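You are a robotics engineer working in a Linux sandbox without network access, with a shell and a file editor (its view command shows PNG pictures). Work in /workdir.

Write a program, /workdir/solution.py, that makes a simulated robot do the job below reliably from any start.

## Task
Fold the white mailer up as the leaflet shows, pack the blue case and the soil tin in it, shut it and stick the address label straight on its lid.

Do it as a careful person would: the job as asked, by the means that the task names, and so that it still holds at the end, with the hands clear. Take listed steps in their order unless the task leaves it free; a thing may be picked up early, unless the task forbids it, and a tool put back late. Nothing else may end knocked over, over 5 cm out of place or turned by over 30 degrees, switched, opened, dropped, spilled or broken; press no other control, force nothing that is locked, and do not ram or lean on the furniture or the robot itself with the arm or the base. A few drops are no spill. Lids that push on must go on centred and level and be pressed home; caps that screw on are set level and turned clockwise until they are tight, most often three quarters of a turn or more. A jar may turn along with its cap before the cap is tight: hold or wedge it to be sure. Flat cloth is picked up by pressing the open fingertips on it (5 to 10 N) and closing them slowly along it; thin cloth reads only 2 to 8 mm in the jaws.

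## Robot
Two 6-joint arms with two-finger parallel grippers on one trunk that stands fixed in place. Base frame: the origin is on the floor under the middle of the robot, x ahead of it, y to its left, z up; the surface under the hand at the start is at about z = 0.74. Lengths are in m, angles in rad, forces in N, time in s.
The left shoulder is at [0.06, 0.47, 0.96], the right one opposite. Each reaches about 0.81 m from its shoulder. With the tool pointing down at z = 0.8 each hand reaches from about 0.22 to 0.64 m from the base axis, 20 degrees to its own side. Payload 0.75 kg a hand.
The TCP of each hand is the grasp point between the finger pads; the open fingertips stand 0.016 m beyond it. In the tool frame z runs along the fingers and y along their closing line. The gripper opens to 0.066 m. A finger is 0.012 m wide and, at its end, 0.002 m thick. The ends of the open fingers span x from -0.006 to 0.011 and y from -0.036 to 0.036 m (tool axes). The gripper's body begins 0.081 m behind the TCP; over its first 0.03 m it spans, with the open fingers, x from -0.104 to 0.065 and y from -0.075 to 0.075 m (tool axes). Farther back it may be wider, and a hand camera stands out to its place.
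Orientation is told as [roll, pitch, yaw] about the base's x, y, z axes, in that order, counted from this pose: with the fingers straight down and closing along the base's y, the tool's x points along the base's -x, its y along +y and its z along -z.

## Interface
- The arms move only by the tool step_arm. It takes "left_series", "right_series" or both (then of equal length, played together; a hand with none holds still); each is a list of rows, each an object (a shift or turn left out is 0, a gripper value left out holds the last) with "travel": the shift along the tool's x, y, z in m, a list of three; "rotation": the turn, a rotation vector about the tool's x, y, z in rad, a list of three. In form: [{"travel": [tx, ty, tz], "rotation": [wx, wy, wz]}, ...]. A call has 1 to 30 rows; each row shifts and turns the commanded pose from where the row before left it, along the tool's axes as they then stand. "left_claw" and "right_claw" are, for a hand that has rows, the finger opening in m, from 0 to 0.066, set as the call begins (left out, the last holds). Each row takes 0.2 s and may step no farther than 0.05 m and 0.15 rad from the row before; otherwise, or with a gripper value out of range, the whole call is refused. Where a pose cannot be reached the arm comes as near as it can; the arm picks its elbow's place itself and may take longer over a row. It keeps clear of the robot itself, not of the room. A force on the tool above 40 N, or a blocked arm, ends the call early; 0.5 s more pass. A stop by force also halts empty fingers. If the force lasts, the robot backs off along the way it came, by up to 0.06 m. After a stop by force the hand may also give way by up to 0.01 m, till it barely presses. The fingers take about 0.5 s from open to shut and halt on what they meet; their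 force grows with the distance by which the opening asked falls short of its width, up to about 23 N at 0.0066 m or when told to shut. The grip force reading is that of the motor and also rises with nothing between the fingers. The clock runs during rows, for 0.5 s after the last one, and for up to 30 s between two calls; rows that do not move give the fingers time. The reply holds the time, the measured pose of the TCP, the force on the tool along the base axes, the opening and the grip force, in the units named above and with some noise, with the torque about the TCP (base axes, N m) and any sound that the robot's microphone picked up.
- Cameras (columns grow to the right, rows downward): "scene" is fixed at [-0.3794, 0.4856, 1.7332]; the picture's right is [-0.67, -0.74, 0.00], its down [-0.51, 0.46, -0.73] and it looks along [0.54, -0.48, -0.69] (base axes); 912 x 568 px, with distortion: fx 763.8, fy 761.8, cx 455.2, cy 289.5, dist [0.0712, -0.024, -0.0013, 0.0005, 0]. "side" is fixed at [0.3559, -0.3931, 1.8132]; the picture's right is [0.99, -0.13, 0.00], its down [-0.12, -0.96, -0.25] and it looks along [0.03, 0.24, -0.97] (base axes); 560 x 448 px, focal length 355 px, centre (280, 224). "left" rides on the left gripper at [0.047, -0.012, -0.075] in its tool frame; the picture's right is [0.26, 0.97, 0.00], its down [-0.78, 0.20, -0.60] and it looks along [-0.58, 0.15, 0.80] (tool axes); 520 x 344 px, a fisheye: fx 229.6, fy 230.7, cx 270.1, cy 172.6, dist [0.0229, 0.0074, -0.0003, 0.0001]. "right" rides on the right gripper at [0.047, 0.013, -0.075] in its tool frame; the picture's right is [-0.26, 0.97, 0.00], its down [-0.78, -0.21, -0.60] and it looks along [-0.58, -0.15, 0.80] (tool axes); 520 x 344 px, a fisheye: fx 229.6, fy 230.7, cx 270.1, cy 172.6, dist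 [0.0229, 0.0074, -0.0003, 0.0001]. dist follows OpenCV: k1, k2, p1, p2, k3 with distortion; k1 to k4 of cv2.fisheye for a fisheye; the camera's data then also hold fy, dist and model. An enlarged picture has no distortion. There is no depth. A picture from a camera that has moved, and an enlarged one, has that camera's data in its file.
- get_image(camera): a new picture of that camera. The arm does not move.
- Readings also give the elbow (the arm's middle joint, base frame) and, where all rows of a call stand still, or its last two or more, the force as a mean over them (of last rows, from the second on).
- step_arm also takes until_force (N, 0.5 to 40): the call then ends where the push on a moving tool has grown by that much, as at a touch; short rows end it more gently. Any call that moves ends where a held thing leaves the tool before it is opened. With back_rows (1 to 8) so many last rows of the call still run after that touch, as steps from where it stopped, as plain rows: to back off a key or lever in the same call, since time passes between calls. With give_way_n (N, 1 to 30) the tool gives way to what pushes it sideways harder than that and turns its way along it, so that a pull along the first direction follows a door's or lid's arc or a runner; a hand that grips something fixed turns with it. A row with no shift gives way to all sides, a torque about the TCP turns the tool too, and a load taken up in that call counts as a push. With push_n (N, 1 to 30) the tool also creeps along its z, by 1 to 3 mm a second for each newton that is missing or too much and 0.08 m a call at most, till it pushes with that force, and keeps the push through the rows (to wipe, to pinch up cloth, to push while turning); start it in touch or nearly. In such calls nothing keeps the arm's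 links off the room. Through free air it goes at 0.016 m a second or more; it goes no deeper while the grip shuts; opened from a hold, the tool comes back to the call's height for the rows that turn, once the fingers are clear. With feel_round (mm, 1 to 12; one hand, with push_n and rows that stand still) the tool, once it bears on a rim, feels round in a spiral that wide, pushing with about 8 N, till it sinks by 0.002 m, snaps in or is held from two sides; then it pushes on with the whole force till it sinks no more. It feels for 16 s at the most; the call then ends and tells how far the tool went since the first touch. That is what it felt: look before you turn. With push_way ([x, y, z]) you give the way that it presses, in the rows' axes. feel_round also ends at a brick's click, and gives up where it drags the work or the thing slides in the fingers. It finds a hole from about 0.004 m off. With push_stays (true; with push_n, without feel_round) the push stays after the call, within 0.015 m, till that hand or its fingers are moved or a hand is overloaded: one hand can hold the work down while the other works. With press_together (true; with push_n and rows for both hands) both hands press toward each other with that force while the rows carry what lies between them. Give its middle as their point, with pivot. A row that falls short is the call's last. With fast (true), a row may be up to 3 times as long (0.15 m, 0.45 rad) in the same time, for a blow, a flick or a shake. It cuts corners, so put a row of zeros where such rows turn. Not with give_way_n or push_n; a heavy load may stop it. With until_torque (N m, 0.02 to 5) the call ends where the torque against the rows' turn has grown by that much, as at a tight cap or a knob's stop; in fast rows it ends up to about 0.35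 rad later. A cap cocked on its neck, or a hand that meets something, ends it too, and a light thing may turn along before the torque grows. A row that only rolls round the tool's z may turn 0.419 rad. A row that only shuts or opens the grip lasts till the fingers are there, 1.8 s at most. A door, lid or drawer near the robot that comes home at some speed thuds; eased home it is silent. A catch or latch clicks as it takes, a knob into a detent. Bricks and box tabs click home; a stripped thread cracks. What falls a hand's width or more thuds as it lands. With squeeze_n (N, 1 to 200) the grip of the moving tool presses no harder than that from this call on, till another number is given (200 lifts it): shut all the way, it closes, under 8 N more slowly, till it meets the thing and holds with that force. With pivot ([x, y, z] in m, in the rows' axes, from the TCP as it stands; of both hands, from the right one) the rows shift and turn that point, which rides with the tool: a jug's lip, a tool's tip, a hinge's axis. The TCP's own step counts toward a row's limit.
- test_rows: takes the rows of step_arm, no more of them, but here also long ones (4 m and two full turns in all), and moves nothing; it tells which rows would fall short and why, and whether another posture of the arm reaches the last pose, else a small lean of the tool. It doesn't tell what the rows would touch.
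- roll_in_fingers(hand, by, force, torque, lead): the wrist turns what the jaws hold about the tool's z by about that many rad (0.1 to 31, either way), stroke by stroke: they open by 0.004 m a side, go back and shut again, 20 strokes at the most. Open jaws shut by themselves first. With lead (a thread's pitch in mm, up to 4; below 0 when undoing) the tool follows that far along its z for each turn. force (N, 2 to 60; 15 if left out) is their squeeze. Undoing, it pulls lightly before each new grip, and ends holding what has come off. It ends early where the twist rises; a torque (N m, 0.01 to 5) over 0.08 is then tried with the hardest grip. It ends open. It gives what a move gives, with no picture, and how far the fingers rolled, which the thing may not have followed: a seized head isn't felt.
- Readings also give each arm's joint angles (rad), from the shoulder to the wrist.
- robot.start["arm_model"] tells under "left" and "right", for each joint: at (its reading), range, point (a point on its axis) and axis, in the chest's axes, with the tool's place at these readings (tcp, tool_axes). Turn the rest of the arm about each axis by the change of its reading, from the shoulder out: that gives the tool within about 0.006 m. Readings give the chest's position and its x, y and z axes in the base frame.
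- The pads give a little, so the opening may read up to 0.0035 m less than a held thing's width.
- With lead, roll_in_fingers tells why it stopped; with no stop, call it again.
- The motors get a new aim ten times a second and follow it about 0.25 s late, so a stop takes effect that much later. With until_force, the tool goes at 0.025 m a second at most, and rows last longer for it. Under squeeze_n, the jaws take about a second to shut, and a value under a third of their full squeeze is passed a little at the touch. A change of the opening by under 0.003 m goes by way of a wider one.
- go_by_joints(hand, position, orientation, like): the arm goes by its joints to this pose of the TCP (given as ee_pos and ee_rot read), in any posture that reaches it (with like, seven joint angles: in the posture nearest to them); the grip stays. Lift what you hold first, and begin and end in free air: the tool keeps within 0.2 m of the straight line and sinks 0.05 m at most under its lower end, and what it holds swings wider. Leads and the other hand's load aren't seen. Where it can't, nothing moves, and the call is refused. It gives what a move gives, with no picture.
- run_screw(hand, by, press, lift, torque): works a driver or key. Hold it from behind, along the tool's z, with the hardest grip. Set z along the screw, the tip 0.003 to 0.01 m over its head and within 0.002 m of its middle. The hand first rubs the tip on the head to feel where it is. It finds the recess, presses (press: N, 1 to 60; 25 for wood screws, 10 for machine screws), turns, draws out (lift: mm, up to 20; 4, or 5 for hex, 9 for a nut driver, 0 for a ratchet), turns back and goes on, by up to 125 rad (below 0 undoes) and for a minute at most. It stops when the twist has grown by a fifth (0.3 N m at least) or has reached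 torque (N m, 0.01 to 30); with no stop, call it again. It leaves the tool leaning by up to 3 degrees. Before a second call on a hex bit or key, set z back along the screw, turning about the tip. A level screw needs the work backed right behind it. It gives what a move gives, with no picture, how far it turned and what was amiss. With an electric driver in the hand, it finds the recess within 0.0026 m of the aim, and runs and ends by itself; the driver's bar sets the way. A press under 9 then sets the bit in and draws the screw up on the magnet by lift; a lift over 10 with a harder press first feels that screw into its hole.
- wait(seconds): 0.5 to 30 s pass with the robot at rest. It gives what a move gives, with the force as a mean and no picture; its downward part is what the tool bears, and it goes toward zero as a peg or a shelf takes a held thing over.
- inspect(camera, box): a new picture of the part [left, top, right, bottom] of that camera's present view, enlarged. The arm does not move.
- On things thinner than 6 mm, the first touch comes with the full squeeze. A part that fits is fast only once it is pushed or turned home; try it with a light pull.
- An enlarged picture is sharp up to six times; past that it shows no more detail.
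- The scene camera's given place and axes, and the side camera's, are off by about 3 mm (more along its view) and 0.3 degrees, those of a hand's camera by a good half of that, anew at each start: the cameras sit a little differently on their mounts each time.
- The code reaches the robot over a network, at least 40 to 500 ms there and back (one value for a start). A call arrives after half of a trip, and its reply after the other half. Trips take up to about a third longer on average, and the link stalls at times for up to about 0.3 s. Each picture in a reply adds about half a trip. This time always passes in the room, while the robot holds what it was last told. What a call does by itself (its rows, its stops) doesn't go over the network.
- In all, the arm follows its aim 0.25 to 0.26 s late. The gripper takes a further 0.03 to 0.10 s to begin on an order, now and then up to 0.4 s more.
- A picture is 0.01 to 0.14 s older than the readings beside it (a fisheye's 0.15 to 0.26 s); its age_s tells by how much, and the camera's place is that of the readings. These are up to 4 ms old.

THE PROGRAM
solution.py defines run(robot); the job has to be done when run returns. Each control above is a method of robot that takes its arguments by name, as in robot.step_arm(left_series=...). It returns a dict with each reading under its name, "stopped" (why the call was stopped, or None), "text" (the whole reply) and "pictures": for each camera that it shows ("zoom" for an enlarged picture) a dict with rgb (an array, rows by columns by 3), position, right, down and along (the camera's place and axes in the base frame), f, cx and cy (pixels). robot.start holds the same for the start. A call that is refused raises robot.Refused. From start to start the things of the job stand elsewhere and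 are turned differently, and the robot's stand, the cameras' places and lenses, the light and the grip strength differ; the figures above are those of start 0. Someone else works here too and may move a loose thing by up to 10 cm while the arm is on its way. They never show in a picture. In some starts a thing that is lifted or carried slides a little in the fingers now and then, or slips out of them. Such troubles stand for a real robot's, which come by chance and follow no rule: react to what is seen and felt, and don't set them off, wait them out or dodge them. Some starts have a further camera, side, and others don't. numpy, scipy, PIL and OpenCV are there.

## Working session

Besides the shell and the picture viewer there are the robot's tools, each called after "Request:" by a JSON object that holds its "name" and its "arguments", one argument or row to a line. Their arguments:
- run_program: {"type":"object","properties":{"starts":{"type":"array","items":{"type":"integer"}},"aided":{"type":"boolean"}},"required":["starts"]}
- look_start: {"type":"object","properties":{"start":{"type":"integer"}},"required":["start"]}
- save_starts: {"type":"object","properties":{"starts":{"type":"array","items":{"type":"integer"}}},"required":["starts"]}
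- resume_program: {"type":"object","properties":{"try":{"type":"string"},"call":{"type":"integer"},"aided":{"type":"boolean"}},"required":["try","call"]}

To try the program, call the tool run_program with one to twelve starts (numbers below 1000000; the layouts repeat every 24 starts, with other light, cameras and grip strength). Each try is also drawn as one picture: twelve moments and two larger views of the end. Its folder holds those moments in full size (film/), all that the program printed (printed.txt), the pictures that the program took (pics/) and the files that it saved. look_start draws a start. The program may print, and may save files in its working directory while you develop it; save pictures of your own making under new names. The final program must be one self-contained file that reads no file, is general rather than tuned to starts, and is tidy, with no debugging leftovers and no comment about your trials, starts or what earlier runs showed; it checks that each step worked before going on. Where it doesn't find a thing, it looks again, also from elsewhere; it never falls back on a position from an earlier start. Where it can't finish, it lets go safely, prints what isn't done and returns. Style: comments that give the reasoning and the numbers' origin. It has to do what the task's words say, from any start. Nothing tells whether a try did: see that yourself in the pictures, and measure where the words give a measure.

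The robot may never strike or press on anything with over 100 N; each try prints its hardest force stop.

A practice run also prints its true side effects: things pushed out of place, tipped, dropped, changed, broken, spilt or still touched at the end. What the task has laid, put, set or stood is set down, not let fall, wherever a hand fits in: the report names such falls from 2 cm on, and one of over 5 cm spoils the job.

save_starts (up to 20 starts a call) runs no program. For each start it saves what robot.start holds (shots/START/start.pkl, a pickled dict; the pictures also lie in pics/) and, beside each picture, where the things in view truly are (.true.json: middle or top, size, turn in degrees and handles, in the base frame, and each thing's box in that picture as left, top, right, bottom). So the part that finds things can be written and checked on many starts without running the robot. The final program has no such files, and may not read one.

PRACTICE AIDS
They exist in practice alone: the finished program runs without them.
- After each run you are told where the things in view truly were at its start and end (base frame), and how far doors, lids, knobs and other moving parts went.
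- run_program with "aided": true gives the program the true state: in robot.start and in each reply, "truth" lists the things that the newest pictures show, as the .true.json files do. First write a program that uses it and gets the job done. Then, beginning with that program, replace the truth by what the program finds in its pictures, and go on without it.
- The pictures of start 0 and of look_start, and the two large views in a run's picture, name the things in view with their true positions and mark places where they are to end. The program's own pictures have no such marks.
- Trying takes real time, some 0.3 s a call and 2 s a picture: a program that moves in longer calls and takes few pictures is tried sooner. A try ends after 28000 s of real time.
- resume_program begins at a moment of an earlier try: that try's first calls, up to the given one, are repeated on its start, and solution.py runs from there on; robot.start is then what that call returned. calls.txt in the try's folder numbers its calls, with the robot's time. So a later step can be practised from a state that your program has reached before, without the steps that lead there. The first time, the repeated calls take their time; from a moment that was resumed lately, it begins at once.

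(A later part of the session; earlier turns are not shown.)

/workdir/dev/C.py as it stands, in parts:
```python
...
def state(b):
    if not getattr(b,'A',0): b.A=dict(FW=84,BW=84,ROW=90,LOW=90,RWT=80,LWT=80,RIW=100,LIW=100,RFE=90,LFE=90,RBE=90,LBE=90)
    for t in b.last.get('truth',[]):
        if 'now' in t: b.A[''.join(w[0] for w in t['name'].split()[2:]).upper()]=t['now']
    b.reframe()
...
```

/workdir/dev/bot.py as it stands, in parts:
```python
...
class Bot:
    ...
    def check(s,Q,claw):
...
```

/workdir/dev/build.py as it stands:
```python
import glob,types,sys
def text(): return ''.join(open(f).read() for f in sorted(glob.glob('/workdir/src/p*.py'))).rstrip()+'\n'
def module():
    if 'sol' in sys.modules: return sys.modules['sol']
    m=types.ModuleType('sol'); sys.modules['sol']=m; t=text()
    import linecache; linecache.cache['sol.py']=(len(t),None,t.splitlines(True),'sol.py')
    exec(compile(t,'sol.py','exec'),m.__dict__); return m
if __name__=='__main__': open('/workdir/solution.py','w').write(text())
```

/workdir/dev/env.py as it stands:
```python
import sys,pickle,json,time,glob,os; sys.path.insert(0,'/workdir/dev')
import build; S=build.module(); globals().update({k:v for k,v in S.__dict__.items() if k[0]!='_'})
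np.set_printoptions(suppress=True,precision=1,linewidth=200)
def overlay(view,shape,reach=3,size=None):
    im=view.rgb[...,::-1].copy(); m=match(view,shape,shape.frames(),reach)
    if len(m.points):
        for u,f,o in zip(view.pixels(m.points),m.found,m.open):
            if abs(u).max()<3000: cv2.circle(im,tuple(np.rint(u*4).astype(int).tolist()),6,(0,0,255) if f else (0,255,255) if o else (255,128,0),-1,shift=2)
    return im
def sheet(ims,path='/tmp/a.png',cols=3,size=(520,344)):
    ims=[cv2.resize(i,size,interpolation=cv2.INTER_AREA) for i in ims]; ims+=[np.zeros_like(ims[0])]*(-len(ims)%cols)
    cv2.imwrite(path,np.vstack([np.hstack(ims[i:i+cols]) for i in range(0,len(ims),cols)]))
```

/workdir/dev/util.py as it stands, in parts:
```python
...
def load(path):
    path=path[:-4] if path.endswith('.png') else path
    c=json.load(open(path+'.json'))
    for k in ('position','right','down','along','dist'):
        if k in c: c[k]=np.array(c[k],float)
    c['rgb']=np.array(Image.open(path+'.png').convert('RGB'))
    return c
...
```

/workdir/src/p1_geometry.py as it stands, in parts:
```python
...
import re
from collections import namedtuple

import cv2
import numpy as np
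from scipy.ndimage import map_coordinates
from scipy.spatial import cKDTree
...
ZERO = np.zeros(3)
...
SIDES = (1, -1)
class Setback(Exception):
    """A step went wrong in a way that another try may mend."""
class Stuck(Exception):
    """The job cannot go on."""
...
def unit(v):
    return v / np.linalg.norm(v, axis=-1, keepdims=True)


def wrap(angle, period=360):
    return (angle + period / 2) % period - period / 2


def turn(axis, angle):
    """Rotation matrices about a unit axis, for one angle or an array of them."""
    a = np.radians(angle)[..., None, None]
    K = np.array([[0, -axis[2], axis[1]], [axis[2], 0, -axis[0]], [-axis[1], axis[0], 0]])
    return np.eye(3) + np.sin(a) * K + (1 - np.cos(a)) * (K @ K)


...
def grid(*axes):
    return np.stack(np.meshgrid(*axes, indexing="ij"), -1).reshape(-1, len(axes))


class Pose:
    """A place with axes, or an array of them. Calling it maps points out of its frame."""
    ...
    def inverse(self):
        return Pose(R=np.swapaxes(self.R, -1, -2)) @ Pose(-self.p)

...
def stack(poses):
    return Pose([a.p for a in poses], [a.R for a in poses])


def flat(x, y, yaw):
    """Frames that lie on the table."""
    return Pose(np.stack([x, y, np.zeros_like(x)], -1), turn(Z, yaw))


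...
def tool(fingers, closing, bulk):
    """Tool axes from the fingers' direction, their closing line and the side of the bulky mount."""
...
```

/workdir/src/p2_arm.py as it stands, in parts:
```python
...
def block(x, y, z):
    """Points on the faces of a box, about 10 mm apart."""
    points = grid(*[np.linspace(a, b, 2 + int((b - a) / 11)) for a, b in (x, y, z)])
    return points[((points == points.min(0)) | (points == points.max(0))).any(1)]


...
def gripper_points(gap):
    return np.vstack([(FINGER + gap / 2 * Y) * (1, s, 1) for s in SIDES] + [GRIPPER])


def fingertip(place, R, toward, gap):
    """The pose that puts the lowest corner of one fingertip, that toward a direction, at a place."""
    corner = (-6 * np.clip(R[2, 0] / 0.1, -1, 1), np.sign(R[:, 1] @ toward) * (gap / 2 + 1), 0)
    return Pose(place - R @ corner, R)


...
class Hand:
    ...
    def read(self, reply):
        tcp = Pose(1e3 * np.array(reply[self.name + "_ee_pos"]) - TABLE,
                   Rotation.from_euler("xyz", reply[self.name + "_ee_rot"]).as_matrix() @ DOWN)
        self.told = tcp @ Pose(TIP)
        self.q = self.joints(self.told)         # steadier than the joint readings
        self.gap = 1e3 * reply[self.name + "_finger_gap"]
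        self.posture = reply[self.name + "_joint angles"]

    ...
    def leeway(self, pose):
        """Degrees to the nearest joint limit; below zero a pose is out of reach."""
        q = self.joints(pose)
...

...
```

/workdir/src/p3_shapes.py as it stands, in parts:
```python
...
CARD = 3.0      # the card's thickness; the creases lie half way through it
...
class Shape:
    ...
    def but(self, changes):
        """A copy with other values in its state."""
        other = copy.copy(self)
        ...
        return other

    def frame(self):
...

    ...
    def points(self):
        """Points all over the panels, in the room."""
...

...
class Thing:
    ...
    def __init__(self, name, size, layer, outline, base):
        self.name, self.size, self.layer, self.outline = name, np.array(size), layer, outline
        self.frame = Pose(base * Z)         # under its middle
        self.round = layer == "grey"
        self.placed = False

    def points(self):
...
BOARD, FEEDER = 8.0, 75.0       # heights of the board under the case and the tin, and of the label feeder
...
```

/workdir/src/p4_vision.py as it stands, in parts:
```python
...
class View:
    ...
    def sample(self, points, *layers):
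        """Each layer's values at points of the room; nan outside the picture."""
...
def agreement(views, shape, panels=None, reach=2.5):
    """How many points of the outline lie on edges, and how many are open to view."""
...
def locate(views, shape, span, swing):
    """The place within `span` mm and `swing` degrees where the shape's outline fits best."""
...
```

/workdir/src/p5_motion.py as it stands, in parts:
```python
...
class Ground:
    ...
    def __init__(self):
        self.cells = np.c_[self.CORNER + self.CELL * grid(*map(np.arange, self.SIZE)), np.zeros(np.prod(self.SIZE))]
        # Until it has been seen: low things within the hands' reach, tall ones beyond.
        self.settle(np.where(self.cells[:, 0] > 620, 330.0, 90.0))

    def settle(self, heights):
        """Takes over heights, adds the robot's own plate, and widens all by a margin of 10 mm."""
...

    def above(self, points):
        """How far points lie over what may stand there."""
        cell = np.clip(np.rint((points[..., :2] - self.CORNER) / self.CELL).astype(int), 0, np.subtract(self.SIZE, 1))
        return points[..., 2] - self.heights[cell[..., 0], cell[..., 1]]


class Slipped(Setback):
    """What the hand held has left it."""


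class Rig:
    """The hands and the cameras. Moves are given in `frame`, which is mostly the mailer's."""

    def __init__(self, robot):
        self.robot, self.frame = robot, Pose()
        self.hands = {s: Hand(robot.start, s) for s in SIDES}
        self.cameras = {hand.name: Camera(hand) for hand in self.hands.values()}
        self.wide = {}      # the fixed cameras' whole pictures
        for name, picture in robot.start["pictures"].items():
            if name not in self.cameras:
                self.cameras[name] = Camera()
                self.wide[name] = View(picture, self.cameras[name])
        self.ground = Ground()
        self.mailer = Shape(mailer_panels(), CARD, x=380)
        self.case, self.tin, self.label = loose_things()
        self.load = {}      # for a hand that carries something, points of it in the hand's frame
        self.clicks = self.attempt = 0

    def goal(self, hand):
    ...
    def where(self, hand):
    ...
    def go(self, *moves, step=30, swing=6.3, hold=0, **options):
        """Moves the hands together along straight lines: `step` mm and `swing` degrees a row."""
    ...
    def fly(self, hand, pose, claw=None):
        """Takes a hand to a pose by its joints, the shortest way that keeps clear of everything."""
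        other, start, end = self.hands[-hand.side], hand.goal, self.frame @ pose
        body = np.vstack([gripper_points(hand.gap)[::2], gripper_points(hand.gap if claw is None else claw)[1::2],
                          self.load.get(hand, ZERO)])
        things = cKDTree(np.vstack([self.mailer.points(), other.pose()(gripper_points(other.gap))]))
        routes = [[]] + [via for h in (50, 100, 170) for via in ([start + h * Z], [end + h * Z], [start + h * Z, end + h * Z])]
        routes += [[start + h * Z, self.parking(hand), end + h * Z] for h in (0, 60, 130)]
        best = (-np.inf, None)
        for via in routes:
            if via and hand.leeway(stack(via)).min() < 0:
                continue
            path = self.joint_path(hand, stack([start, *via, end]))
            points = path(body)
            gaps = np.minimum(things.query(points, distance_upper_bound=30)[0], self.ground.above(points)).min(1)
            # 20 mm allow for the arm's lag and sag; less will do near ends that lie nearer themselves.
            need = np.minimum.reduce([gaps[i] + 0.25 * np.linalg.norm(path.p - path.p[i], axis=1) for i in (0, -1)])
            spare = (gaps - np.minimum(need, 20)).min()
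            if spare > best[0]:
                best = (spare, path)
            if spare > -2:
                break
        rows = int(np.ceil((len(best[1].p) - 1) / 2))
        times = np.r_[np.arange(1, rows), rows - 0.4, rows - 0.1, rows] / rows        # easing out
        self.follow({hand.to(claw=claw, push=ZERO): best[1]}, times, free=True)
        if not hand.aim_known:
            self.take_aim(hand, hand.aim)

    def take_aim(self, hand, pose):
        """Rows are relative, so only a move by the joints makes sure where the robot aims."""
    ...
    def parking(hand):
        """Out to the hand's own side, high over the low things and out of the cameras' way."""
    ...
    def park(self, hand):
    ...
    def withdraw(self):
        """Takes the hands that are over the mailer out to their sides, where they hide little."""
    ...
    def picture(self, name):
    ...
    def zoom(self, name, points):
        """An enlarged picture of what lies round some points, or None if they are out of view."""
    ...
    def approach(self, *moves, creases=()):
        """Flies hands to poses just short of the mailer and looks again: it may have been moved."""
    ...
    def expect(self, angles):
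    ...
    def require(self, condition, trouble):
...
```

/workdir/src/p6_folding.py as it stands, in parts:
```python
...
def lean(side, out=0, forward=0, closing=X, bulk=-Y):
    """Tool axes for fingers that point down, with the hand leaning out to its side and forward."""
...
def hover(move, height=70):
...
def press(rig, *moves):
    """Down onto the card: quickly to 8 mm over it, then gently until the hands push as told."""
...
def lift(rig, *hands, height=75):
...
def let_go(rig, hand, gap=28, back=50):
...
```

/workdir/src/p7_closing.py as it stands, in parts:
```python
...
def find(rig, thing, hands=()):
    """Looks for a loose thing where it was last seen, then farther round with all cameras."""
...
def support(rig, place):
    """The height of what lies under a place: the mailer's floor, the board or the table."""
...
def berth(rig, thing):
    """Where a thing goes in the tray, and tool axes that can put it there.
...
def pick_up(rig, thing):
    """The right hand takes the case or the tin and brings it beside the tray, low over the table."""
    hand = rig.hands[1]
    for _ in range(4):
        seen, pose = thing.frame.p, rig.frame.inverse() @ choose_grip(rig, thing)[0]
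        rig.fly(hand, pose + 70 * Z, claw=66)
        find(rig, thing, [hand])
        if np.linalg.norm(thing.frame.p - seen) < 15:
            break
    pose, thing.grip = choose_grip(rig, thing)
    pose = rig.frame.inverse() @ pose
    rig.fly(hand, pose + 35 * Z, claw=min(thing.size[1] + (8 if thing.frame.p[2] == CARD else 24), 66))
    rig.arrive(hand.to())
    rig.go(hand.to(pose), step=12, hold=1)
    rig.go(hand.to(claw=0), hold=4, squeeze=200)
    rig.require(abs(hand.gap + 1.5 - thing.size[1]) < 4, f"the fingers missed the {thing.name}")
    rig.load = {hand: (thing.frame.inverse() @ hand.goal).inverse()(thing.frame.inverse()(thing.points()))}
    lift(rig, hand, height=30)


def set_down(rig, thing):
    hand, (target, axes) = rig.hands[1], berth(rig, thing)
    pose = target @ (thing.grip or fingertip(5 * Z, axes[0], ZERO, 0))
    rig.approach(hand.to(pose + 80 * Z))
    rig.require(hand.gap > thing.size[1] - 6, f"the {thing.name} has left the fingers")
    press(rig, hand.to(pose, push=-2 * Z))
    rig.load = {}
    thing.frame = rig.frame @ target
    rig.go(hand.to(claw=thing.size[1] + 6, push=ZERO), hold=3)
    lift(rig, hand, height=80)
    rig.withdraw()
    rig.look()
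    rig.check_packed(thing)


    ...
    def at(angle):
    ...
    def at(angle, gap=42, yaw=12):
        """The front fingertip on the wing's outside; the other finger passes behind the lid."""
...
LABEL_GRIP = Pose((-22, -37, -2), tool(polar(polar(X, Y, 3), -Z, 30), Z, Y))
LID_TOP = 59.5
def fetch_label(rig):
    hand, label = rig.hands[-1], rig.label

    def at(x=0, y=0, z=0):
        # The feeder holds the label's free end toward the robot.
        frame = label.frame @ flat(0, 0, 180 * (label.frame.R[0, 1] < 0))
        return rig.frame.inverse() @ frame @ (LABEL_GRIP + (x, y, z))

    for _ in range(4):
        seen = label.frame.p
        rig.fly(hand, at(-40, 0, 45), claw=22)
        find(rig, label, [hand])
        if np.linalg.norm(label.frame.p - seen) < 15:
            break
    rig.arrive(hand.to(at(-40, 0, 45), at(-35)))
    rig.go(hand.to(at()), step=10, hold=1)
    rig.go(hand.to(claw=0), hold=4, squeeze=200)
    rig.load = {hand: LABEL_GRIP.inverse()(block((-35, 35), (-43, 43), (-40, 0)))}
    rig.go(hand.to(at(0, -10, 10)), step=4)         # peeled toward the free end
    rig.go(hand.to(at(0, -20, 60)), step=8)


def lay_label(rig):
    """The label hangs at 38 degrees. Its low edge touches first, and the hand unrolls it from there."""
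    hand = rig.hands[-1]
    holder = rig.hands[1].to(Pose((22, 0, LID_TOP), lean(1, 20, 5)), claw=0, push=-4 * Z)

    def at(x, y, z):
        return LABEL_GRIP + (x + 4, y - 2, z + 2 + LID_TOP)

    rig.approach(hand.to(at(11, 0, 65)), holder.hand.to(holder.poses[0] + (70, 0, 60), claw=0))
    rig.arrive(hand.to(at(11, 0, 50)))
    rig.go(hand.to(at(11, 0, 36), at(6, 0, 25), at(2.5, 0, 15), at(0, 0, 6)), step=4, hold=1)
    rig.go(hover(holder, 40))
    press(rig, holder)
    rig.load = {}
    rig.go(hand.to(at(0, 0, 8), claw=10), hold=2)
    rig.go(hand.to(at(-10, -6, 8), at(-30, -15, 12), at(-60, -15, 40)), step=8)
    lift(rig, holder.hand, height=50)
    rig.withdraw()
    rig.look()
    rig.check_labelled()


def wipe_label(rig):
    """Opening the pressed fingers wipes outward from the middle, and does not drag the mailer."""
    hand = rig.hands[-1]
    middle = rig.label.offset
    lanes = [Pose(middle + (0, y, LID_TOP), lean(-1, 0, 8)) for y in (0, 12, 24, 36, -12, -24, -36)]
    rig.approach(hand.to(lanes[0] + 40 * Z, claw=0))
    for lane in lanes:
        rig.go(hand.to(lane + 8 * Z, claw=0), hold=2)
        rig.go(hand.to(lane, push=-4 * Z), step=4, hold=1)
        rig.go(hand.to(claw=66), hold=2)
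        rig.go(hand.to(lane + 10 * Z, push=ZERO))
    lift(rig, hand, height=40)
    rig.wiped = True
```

```bash
cd /workdir; python - <<'E'
def sub(path, old, new, count=1):
    s=open(path).read(); assert old in s,(path,old); open(path,'w').write(s.replace(old,new,count))
p='src/p5_motion.py'
sub(p,'''        self.load = {}      # for a hand that carries something, points of it in the hand's frame
        self.clicks = self.attempt = 0
''','''        self.load = None
        self.clicks = self.attempt = 0
        self.squared = self.wiped = False
''')
sub(p,'''                          self.load.get(hand, ZERO)])''','''                          self.load.points if self.load and self.load.hand is hand else ZERO])''')
sub(p,'''class Slipped(Setback):
    """What the hand held has left it."""
''','''class Slipped(Setback):
    """What the hand held has left it."""


Load = namedtuple("Load", "hand thing taken points")        # the hand's pose on taking it; points in its frame
''')
sub(p,'''        # Until it has been seen: low things within the hands' reach, tall ones beyond.
        self.settle(np.where(self.cells[:, 0] > 620, 330.0, 90.0))
''','''        self.table = np.ones(self.SIZE, np.uint8)
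        self.settle(self.unseen())

    def unseen(self):
        """What is not known to be free counts as low in the hands' reach, and as tall beyond it."""
        return np.where(self.cells[:, 0] > 620, 330.0, 85.0)

    def carve(self, views, mailer, case):
        """A cell is free if it shows green in some picture, lies under the blank or is off the table."""
        free = cKDTree(mailer.points()).query(self.cells, distance_upper_bound=8)[0] < 8
        for view in views:
            near = np.linalg.norm(self.cells - view.pose().p, axis=1) < (450 if view.camera.hand else np.inf)
            free |= near & (view.sample(self.cells, view.green)[0] > 0.6)
        free, speck = free.reshape(self.SIZE).astype(np.uint8), np.ones((3, 3))
        _, patches = cv2.connectedComponents(cv2.morphologyEx(free, cv2.MORPH_OPEN, speck))
        largest = patches == 1 + np.bincount(patches.ravel())[1:].argmax()
        self.table = cv2.fillConvexPoly(np.zeros_like(free), cv2.convexHull(cv2.findNonZero(largest.astype(np.uint8))), 1)
        taken = cv2.morphologyEx(cv2.erode(self.table, speck, iterations=3) & (1 - free), cv2.MORPH_OPEN, speck).ravel()
        board = np.linalg.norm(self.cells - case.frame.p, axis=1) < 155
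        self.settle(taken * np.where(board, BOARD + case.size[2], self.unseen()))
''')
sub(p,'''    def above(self, points):
        """How far points lie over what may stand there."""
        cell = np.clip(np.rint((points[..., :2] - self.CORNER) / self.CELL).astype(int), 0, np.subtract(self.SIZE, 1))
        return points[..., 2] - self.heights[cell[..., 0], cell[..., 1]]
''','''    def cell(self, points):
        cell = np.clip(np.rint((points[..., :2] - self.CORNER) / self.CELL).astype(int), 0, np.subtract(self.SIZE, 1))
        return cell[..., 0], cell[..., 1]

    def above(self, points):
        """How far points lie over what may stand there."""
        return points[..., 2] - self.heights[self.cell(points)]
''')
sub('src/p3_shapes.py','''        self.placed = False
''','''        self.grip, self.placed = None, False
''')
p='src/p7_closing.py'
sub(p,'''    rig.load = {hand: (thing.frame.inverse() @ hand.goal).inverse()(thing.frame.inverse()(thing.points()))}
''','''    rig.load = Load(hand, thing, hand.goal, hand.goal.inverse()(thing.points()))
''')
sub(p,'''    rig.load = {}
    thing.frame = rig.frame @ target
    rig.go(hand.to(claw=thing.size[1] + 6, push=ZERO), hold=3)
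    lift(rig, hand, height=80)
    rig.withdraw()
    rig.look()
    rig.check_packed(thing)
''','''    rig.load, thing.frame = None, rig.frame @ target
    rig.go(hand.to(claw=thing.size[1] + 6, push=ZERO), hold=3)
    lift(rig, hand, height=80)


def check_packed(rig, thing):
    if thing.frame.p[2] == CARD:
        hand = rig.hands[1]
        rig.fly(hand, Pose((30, -10, 130), lean(1, 10, 20, bulk=Y)), claw=66)
        find(rig, thing, [hand])
        target = berth(rig, thing)[0]
        thing.placed = (np.abs((rig.frame.inverse() @ thing.frame).p - target.p) < (18, 9, 1)).all()
''')
sub(p,'''    rig.load = {hand: LABEL_GRIP.inverse()(block((-35, 35), (-43, 43), (-40, 0)))}
''','''    rig.load = Load(hand, label, hand.goal, LABEL_GRIP.inverse()(block((-35, 35), (-43, 43), (-40, 0))))
''')
sub(p,'''    rig.load = {}
    rig.go(hand.to(at(0, 0, 8), claw=10), hold=2)''','''    rig.load = None
    rig.go(hand.to(at(0, 0, 8), claw=10), hold=2)''')
sub(p,'''    lift(rig, holder.hand, height=50)
    rig.withdraw()
    rig.look()
    rig.check_labelled()
''','''    lift(rig, holder.hand, height=50)


def check_labelled(rig):
    """The label is as white as the lid; its print shows that it lies there."""
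    area = rig.frame(grid(np.arange(-30, 30), np.arange(-38, 38), [LID_TOP]))
    view = rig.zoom("scene", area)
    white = view.sample(area, view.white)[0]
    rig.label.placed = np.mean(white < 0.7 * np.nanpercentile(white, 80)) > 0.04
''')
sub(p,'''    middle = rig.label.offset
    lanes = [Pose(middle + (0, y, LID_TOP), lean(-1, 0, 8)) for y''','''    lanes = [Pose((0, y, LID_TOP), lean(-1, 0, 8)) for y''')
E
cat > src/p8_planning.py <<'E'


# ---------------------------------------------------------------------------------------------
# Planning: no one place suits all steps, so the mailer is slid to where the next ones fit
# ---------------------------------------------------------------------------------------------

# The places considered: x, y and yaw, in steps of 10 mm and 10 degrees.
PLACES = grid(np.arange(250, 491, 10), np.arange(-200, 201, 10), np.arange(-180, 180, 10))
LATTICE = (25, 41, 36)
FLOOR_CORNERS = grid([-85, 85], [-45, 45], [0])


class Rehearsal(Rig):
    """Goes through moves without the robot, and notes the poses and the room that they take."""

    def __init__(self, rig):
        vars(self).update(vars(rig), frame=Pose(), attempt=0)
        self.hands = {s: copy.copy(hand) for s, hand in rig.hands.items()}
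        self.case, self.tin = copy.copy(rig.case), copy.copy(rig.tin)
        self.mailer = rig.mailer.but(dict(x=0, y=0, yaw=0))
        self.poses, self.solids = {}, [self.mailer.points()]

    def follow(self, paths, times, **options):
        for (hand, _, claw, _), path in paths.items():
            hand.goal, hand.gap = path[-1], hand.gap if claw is None else claw
            for pose in path:
                # Poses within about 15 mm and 10 degrees of each other count as one.
                key = (hand.side, *np.rint(pose.p / 15), *np.rint(5 * pose.R.ravel()))
                if key not in self.poses:
                    self.poses[key] = (hand, pose)
                    self.solids.append(pose(gripper_points(hand.gap)))

    def fly(self, hand, pose, claw=None):
        self.follow({hand.to(claw=claw): stack([pose])}, None)

    def arrive(self, *moves):
        self.go(*moves)

    def skip(self, *args, **options):
        pass

    look = wait = require = skip

    def fits(self, places):
        """For each place of the mailer: is all that was noted in reach and clear of other things?"""
        frames = flat(*np.transpose(places))
        good = self.ground.table[self.ground.cell(frames(FLOOR_CORNERS))].all(1)
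        for hand, pose in self.poses.values():
            good[good] = hand.leeway(frames[good] @ pose) > 0
        solids = np.vstack(self.solids)
        solids = np.maximum(solids[solids[:, 2].argsort()], (-np.inf, -np.inf, 0))
        lowest = solids[np.unique(np.rint(solids[:, :2] / 8), axis=0, return_index=True)[1]]
        for part in range(20):
            good[good] = self.ground.above(frames[good](lowest[part::20])).min(1) >= 0
        return good


def place_of(rig):
    return np.array([rig.mailer["x"], rig.mailer["y"], wrap(rig.mailer["yaw"])])


def best_place(rig, steps):
    """The place that suits the longest run of the coming steps, with 20 mm to spare if it can."""
    # Most steps need the lid to point away from the robot.
    good, scores = np.abs(PLACES[:, 2] + 90) <= 40, []
    for step in steps:
        rig = Rehearsal(rig)
        step.do(rig)
        good[good] = rig.fits(PLACES[good])
        if not good.any():
            break
        spare = distance_transform_edt(good.reshape(LATTICE), sampling=(10, 10, 14)).ravel()
        scores.append(np.minimum(spare, 20) + 0.02 * spare)
    if not scores:
        raise Stuck(f"there is no room to {steps[0].name}")
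    return PLACES[np.argmax(10 * (scores[0] > 0) * len(scores) + sum(scores))]


def handles(rig):
    """Pairs of moves that press both hands on the mailer, far enough apart to turn it as well."""
    mailer = rig.mailer
    spots = [(89.5 * s, -20, 60) if mailer["outer", s] > 80 else (138 * s, 0, CARD) if mailer["outer", s] < 5
             else (65 * s, 0, CARD) for s in SIDES]
    if mailer["front"] < 5 and mailer["back"] < 5:
        spots += [(0, 180, CARD), (0, -95, CARD)]
    for pair in itertools.permutations(np.array(spots), 2):
        out = unit((pair[0] - pair[1]) * (1, 1, 0))
        along = np.cross(Z, out)
        yield [rig.hands[s].to(fingertip(spot, turn(along, 17 * s) @ tool(-Z, along, s * out), ZERO, 20), claw=20, push=-5 * Z)
               for s, spot in zip(SIDES, pair)]


def routes(rig, target):
    """For each pair of handles the price of passing each place, and the cost from each to the target."""
    free = Rehearsal(rig).fits(PLACES).reshape(LATTICE)
    frames, prices = flat(*PLACES.T), []
    for moves in handles(rig):
        trial = Rehearsal(rig)
        trial.solids = []
        for move in moves:
            trial.fly(move.hand, move.poses[0], move.claw)
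            trial.fly(move.hand, move.poses[0] + 60 * Z)
        tips = frames(np.array([move.poses[0].p for move in moves]))
        # The arms must not cross, and the table has to bear the fingertips.
        good = (unit(tips[:, 1] - tips[:, 0])[:, 1] > 0.55) & rig.ground.table[rig.ground.cell(tips)].all(1)
        good[good] = trial.fits(PLACES[good])
        prices.append(1 + 30 * ~free + 2 * ~minimum_filter(free, (3, 3, 1)) + 100 * ~good.reshape(LATTICE))
    price, cost = np.min(prices, 0), np.where((PLACES == target).all(1), 0, np.inf).reshape(LATTICE)
    for _ in range(sum(LATTICE)):
        cost = np.minimum(cost, price + minimum_filter(cost, 3, mode=("nearest", "nearest", "wrap")))
    return np.reshape(prices, (len(prices), -1)), cost.ravel()


def next_leg(rig, prices, cost):
    """The handles and the end of the straight leg, up to 150 mm and 45 degrees, that gains most."""
    here = place_of(rig)
    shifts = np.c_[(PLACES - here)[:, :2], wrap(PLACES[:, 2] - here[2])]
    near = np.flatnonzero((np.abs(shifts) <= (150, 150, 45)).all(1))
    passed = np.rint((here + shifts[near, None] * np.linspace(0, 1, 12)[:, None] - PLACES[0]) / 10).astype(int)
    passed = np.ravel_multi_index(tuple(np.moveaxis(passed, -1, 0)), LATTICE, mode=("clip", "clip", "wrap"))
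    length = np.abs(shifts[near]).max(1) / 10 + 0.01 * np.linalg.norm(shifts[near], axis=1)
    totals = cost[near] + 0.7 * length * prices[:, passed].mean(-1) + prices[:, passed[:, 0]]
    pair, end = np.unravel_index(totals.argmin(), totals.shape)
    return list(handles(rig))[pair], here + shifts[near[end]]


def slide(rig, moves, end):
    rig.approach(*[hover(move, 60) for move in moves])
    press(rig, *moves)
    way = [rig.frame.inverse() @ flat(*place)
           for place in np.linspace(place_of(rig), place_of(rig) + wrap(end - place_of(rig), np.array([1e4, 1e4, 360])), 7)[1:]]
    drags = []
    for hand, (pose,), _, push in moves:
        shift = (way[-1] @ pose).p - pose.p
        # About 3 N overcome the table's friction.
        drags.append(hand.to(*[part @ pose for part in way], push=push + 3 * shift / max(np.linalg.norm(shift), 10)))
    rig.go(*drags, step=10, swing=4, hold=1)
    # The soft arms fall short, so they go on by as much again, and lift from where they truly are.
    short = {hand: (rig.goal(hand).p - rig.where(hand).p) * (1, 1, 0) for hand in rig.hands.values()}
    rig.go(*[hand.to(rig.goal(hand) + shift) for hand, shift in short.items()], step=3, hold=1)
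    rig.go(*[hand.to(rig.where(hand) + 10 * Z, rig.where(hand) + 60 * Z, push=ZERO) for hand in short])
    rig.expect(dict(zip(("x", "y", "yaw"), end)))
    rig.look(hands=short)


def make_room(rig, steps):
    """Slides the mailer to a better place if the first of the steps does not fit where it lies."""
    trial = Rehearsal(rig)
    steps[0].do(trial)
    if trial.fits([place_of(rig)])[0]:
        return
    target = best_place(rig, steps)
    prices, cost = routes(rig, target)
    for leg in range(10):
        slide(rig, *next_leg(rig, prices, cost))
        miss = np.abs(wrap(place_of(rig) - target, np.array([1e4, 1e4, 360]))) / (7, 7, 3)
        if miss.max() < 1 + 0.3 * leg and (miss.max() < 0.6 or trial.fits([place_of(rig)])[0]):
            return rig.withdraw()
    raise Setback("the mailer will not slide to its place")
E
cat > src/p9_job.py <<'E'


# ---------------------------------------------------------------------------------------------
# The job
# ---------------------------------------------------------------------------------------------

# Where the left hand looks at the blank from (the right one mirrors it): place, fingers, closing
# line and mount. They differ in every joint, so that each joint's reading error can be told apart.
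LOOKOUTS = (((330, 170, 150), (0, -0.3, -1), X, -Y), ((430, 120, 130), (0.25, -0.25, -1), Y, -X),
            ((300, 70, 140), (0.1, 0, -1), Y, X), ((400, 200, 170), (0, -0.8, -0.6), X, Y),
            ((330, 130, 130), (-0.3, 0.25, -1), Y, X), ((400, 30, 130), (0.3, -0.4, -1), Y, X))


def survey(rig):
    """Finds the blank, calibrates arms and cameras on its outline, and maps what stands round it."""
    for hand in rig.hands.values():
        rig.take_aim(hand, rig.parking(hand))
        hand.goal = hand.pose()
        rig.park(hand)
    wide = [rig.picture(name) for name in rig.wide]
    rig.mailer = locate(wide, rig.mailer.but(dict(x=380, y=0)), 260, 180)
    views = [view for view in (rig.zoom(name, rig.mailer.points()) for name in rig.wide) if view]
    fit(views, rig.mailer, dict(x=30, y=30, yaw=10))
    rig.frame = Pose()
    for s, hand in rig.hands.items():
        views.append(rig.picture(hand.name))
        for lookout in LOOKOUTS:
            place, fingers, closing, bulk = np.array(lookout) * (1, -s, 1)
            rig.fly(hand, Pose(place, tool(fingers, closing, bulk)))
            views.append(rig.picture(hand.name))
        wide += [rig.picture(name) for name in rig.wide]        # now the arm hides other things
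        rig.park(hand)
    fit(views, rig.mailer, dict(x=10, y=10, yaw=2), (40, 30, 20, 12, 8, 5, 3, 3, 2), calibrate=True)
    for hand in rig.hands.values():
        found, shown = agreement([view for view in views if view.camera.hand is hand], rig.mailer)
        rig.require(found > max(0.55 * shown, 150), f"the {hand.name} hand's pictures of the blank do not agree")
    views = wide + [view for view in views if view.camera.hand]
    for thing, side in ((rig.case, 1), (rig.label, -1)):
        score, thing.frame = spot(views, thing, (430, -320 * side), 300, thing.frame.p[2])
        rig.require(score > 0.3, f"the {thing.name} is not to be seen")
    rig.tin.frame = rig.case.frame      # it shares the board; a closer look will find it
    rig.ground.carve(views + list(rig.wide.values()), rig.mailer, rig.case)
    rig.look()


# `do` is what happens at the mailer, `fetch` what comes before that elsewhere. Afterwards the
# `creases` are measured, `check` looks at the loose things, and `done` judges.
Step = namedtuple("Step", "name do done creases fetch check", defaults=((), None, None))


def steps_of_job():
    def bent(least, *creases):
        return lambda rig: all(rig.mailer[crease] > least for crease in creases)

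    def crease_step(name, do, least, *creases, also=()):
        return Step(name, do, bent(least, *creases), also + creases)

    def packing(name):
        def with_thing(function):
            return lambda rig: function(rig, getattr(rig, name))
        return Step(f"pack the {name}", with_thing(set_down), with_thing(lambda rig, thing: thing.placed), (),
                    with_thing(pick_up), with_thing(check_packed))

    word, steps = {1: "right", -1: "left"}, []
    for s in SIDES:
        steps += [crease_step(f"lift the {word[s]} back ear", partial(prise, flap=BACK_EAR[s], slant=12), 4, ("back ear", s)),
                  crease_step(f"lift the {word[s]} side wall", partial(prise, flap=INNER[s]), 4, ("inner", s))]
    steps += [crease_step(f"fold the {word[s]} back ear", partial(fold_back_ear, s=s), 68, ("back ear", s)) for s in SIDES]
    steps += [crease_step("lift the front wall", partial(prise, flap=FRONT), 4, "front"),
              crease_step("fold the front wall", fold_front, 74, "front")]
    steps += [crease_step(f"fold the {word[s]} front ear", partial(fold_front_ear, s=s), 68, ("front ear", s)) for s in (-1, 1)]
    return steps + [
        crease_step("roll the right wall", roll_right, 82, ("outer", 1), also=("back",)),
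        crease_step("roll the left wall", roll_left, 82, ("outer", -1)),
        packing("case"), packing("tin"),
        crease_step("crease the tuck flap", crease_tuck, 40, "tuck"),
        crease_step("crease the wings", crease_wings, 88, ("wing", 1), ("wing", -1)),
        crease_step("crease the lid", crease_lid, 12, "lid"),
        crease_step("shut the lid", shut, 84, "lid"),
        Step("square the walls", square_up, lambda rig: rig.squared, ("lid",)),
        Step("stick the label on", lay_label, lambda rig: rig.label.placed, (), fetch_label, check_labelled),
        Step("wipe the label down", wipe_label, lambda rig: rig.wiped, ("lid",))]


def put_back(rig):
    hand, thing, taken, _ = rig.load
    pose = rig.frame.inverse() @ taken
    rig.fly(hand, pose + 35 * Z)
    press(rig, hand.to(pose, push=-2 * Z))
    rig.load = None
    let_go(rig, hand, min(hand.gap + 16, 66))


def back_off(rig, trouble):
    """Gets the hands free of the card after a setback."""
    if rig.load and (isinstance(trouble, Slipped) or rig.load.hand.gap < rig.load.thing.size[2] - 1):
        under = rig.load.hand.pose().p * (1, 1, 0)
        if rig.load.thing is not rig.label:
            rig.load.thing.frame = Pose(under + support(rig, under) * Z, rig.load.thing.frame.R)
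        rig.load = None
    for hand in rig.hands.values():
        hand.goal, loaded = hand.pose(), rig.load and rig.load.hand is hand
        if cKDTree(rig.mailer.points()).query(hand.goal.p)[0] < 50 or hand.goal.p[2] < 60:
            with suppress(Setback):
                let_go(rig, hand, None if loaded else min(hand.gap + 14, 66), 55)
    if rig.load and rig.load.thing is not rig.label:
        put_back(rig)
    for hand in rig.hands.values():
        rig.fly(hand, rig.frame.inverse() @ rig.parking(hand))


def review(rig, step):
    rig.look(*step.creases)
    if step.check and not rig.load:
        step.check(rig)
        rig.withdraw()


def work(rig, steps):
    """Takes the first step that isn't done, until none is left or one has failed too often."""
    tries = Counter()
    while todo := [step for step in steps if not step.done(rig)]:
        step = todo[0]
        rig.attempt = tries[step.name]
        tries[step.name] += 1
        if rig.attempt == 5:
            raise Stuck(f"five tries did not {step.name}")
        try:
            if not rig.load:
                make_room(rig, todo)
                if step.fetch:
                    step.fetch(rig)
            step.do(rig)
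            rig.withdraw()
            review(rig, step)
        except Setback as trouble:
            print(f"Trying again to {step.name}: {trouble}.")
            for mend in (partial(back_off, rig, trouble), partial(review, rig, step)):
                with suppress(Setback):
                    mend()


def run(robot):
    rig, steps = Rig(robot), steps_of_job()
    try:
        for last in (False, False, True):
            try:
                survey(rig)
                break
            except Setback as trouble:
                if last:
                    raise Stuck(trouble)
        work(rig, steps)
    except Stuck as trouble:
        print(f"Giving up: {trouble}. Not done: {', '.join(step.name for step in steps if not step.done(rig))}.")
    with suppress(Setback):
        if rig.load:
            put_back(rig)
        for hand in rig.hands.values():
            rig.park(hand)
E
python - <<'E'
def sub(path, old, new, count=1):
    s=open(path).read(); assert old in s,(path,old); open(path,'w').write(s.replace(old,new,count))
sub('/workdir/src/p1_geometry.py','''from collections import namedtuple
''','''from collections import Counter, namedtuple
from contextlib import suppress
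from functools import partial
''')
sub('/workdir/src/p1_geometry.py','import map_coordinates','import distance_transform_edt, map_coordinates, minimum_filter')
E
cat > dev/plan_test.py <<'E'
import sys; sys.path.insert(0,'/workdir/dev')
from env import *
def truth(k): return {t['name']:t for f in glob.glob(f'/workdir/shots/{k}/pics/*.true.json') for t in (lambda j: j if isinstance(j,list) else j.get('things',j))(json.load(open(f)))}
def fake(k):
    class R: start=pickle.load(open(f'/workdir/shots/{k}/start.pkl','rb'))
    r=Rig(R); T=truth(k)
    fr=lambda n:flat(*(1e3*np.array(T[n]['centre'][:2])),T[n]['yaw'])
    m=T['white mailer']; r.mailer=r.mailer.but(dict(x=1e3*m['centre'][0],y=1e3*m['centre'][1],yaw=m['yaw'])); r.frame=r.mailer.frame()
    r.case.frame=fr('blue case')+8*Z; r.tin.frame=fr('soil tin')+8*Z; r.label.frame=fr('address label')+75*Z
    g=r.ground; g.carve(list(r.wide.values()),r.mailer,r.case); seen=g.heights.copy()
    b=fr('blue case').inverse()(g.cells); f=fr('address label').inverse()(g.cells)
    H=np.where((abs(b[:,0])<78)&(abs(b[:,1]+39)<88),26,0)+np.where((abs(f[:,0])<63)&(f[:,1]>-45)&(f[:,1]<103),85,0)
    H=np.where((g.cells[:,0]>660)&(seen.ravel()>100),330,H); g.settle(H.astype(float)); g.seen=seen
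    return r
if __name__=='__main__':
    steps=steps_of_job()
    if sys.argv[1]=='maps':
        r=fake(14); g=r.ground; g.settle(np.zeros(len(g.cells))); g.table[:]=1; t=r; ims=[]
        for s in steps:
            t0=time.time(); t=Rehearsal(t); s.do(t); ok=t.fits(PLACES).reshape(LATTICE)
            c=ok[:,:,9]; xs=np.flatnonzero(c[:,20]); 
            print(f'{s.name:28s} poses {len(t.poses)} n {ok.sum()} x@y0', (250+10*xs[[0,-1]]) if len(xs) else None,'yaws',(-180+10*np.flatnonzero(ok.any((0,1)))),f'{time.time()-t0:.1f}s')
            im=np.hstack([np.pad(ok[::-1,::-1,j]*200+40,1) for j in range(5,14)]); ims.append(im)
        cv2.imwrite('/tmp/a.png',cv2.resize(np.vstack(ims).astype(np.uint8),None,fx=2,fy=2,interpolation=0))
    else:
      for k in map(int,sys.argv[1:]):
        r=fake(k); out=f'{k}: {place_of(r)}'; t0=time.time()
        for i,s in enumerate(steps):
            t=Rehearsal(r); s.do(t)
            if not t.fits([place_of(r)])[0]:
                try: tg=best_place(r,steps[i:])
                except Stuck as e: out+=f' STUCK {i} {s.name}'; tg=None
                if tg is not None:
                    P,C=routes(r,tg); n=0; c0=C[np.abs(PLACES-place_of(r)).sum(1).argmin()]
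                    while abs(wrap(place_of(r)-tg)).max()>.1 and n<10:
                        mv,end=next_leg(r,P,C); r.expect(dict(zip(('x','y','yaw'),end))); n+=1
                        if n>1 or abs(wrap(place_of(r)-tg)).max()>.1: out+=f' >{end.astype(int)}'
                    out+=f' |{i}: {tg} cost {c0:.0f}'
            r.expect({k:v for k,v in t.mailer.state.items() if k not in('x','y','yaw')})
        print(out,f'{time.time()-t0:.0f}s',flush=True)
E
time python dev/plan_test.py maps
```

```text
lift the right back ear      poses 20 n 3776 x@y0 [290 340] yaws [-180 -170 -160 -150 -140 -130 -120 -110 -100  -90  -80  -70  -60  -50  -40  -30  -20  -10    0   10   30   40   50   60   70   80   90  150  160  170] 0.8s
lift the right side wall     poses 15 n 4967 x@y0 [290 470] yaws [-180 -170 -160 -150 -140 -130 -120 -110 -100  -90  -80  -70  -60  -50  -40  -30  -20  -10  160  170] 0.7s
lift the left back ear       poses 20 n 3805 x@y0 [290 340] yaws [-180 -170 -160 -150 -140 -130 -120 -110 -100  -90  -80  -70  -60  -50  -40  -30  -20  -10    0   10   20   30   90  100  110  120  130  140  150  170] 0.5s
lift the left side wall      poses 15 n 4998 x@y0 [290 470] yaws [-170 -160 -150 -140 -130 -120 -110 -100  -90  -80  -70  -60  -50  -40  -30  -20  -10    0   10   20] 0.7s
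fold the right back ear      poses 21 n 2474 x@y0 [290 440] yaws [-170 -160 -150 -140 -130 -120 -110 -100  -90  -80  -70  -60  -50  -40] 0.4s
fold the left back ear       poses 21 n 2484 x@y0 [290 440] yaws [-140 -130 -120 -110 -100  -90  -80  -70  -60  -50  -40  -30  -20  -10] 0.4s
lift the front wall          poses 15 n 3042 x@y0 [350 410] yaws [-180 -170 -160 -150 -140 -130 -120 -110 -100  -90  -80  -70  -60    0   10   20   30   40   50   60   70   90  110  120  130  140  150  160  170] 0.4s
fold the front wall          poses 22 n 2271 x@y0 [370 490] yaws [-180 -170 -160 -150 -140 -130 -120 -110 -100  -90  -80  -60  -50  -40  160  170] 0.4s
fold the left front ear      poses 34 n 2344 x@y0 [280 470] yaws [-180 -170 -160 -150 -140 -130 -120 -110 -100  -90  -80  -70  170] 0.4s
fold the right front ear     poses 34 n 2323 x@y0 [280 470] yaws [-110 -100  -90  -80  -70  -60  -50  -40  -30  -20  -10    0   10] 0.4s
roll the right wall          poses 83 n 453 x@y0 [310 410] yaws [-110 -100  -90  -80] 0.3s
roll the left wall           poses 57 n 1719 x@y0 [250 490] yaws [-170 -160 -150 -140 -110 -100  -90  -80  -70  -60  -50  -40  -30] 0.4s
pack the case                poses 4 n 15702 x@y0 [270 490] yaws [-180 -170 -160 -150 -140 -130 -120 -110 -100  -90  -80  -70  -60  -50  -40  -30  -20  -10    0   10   20   30   40   50   60   70   80   90  100  110  120  130  140  150  160  170] 0.5s
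pack the tin                 poses 4 n 15097 x@y0 [290 490] yaws [-180 -170 -160 -150 -140 -130 -120 -110 -100  -90  -80  -70  -60  -50  -40  -30  -20  -10    0   10   20   30   40   50   60   70   80   90  100  110  120  130  140  150  160  170] 0.5s
crease the tuck flap         poses 26 n 5280 x@y0 [250 490] yaws [-180 -170 -160 -150 -140 -130 -120 -110 -100  -90  -80  -70  -60  -50  170] 0.5s
crease the wings             poses 76 n 980 x@y0 [260 490] yaws [-120 -110 -100  -90  -80  -70  -60] 0.3s
crease the lid               poses 14 n 4163 x@y0 [250 430] yaws [-130 -120 -110 -100  -90  -80  -70  -60  -50  -40  -30  -20  -10    0] 0.3s
shut the lid                 poses 36 n 3262 x@y0 [290 460] yaws [-130 -120 -110 -100  -90  -80  -70  -60  -50  -40  -30  -20  -10    0   10   20   30] 0.4s
square the walls             poses 12 n 4445 x@y0 [300 400] yaws [-130 -120 -110 -100  -90  -80  -70  -60  -50  -40  -30  -20  -10    0   10   20   30   40   50   60] 0.3s
stick the label on           poses 21 n 4365 x@y0 [300 490] yaws [-180 -170 -160 -150 -140 -130 -120 -110 -100  -90  -80  -70  -60  -50  -40  -30] 0.4s
wipe the label down          poses 13 n 15504 x@y0 [250 430] yaws [-180 -170 -160 -150 -140 -130 -120 -110 -100  -90  -80  -70  -60  -50  -40  -30  -20  -10    0   10   20   30   40   50   60   70   80   90  100  110  120  130  140  150  160  170] 0.7s
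real	0m10.418s
user	0m10.218s
sys	0m0.201s
```

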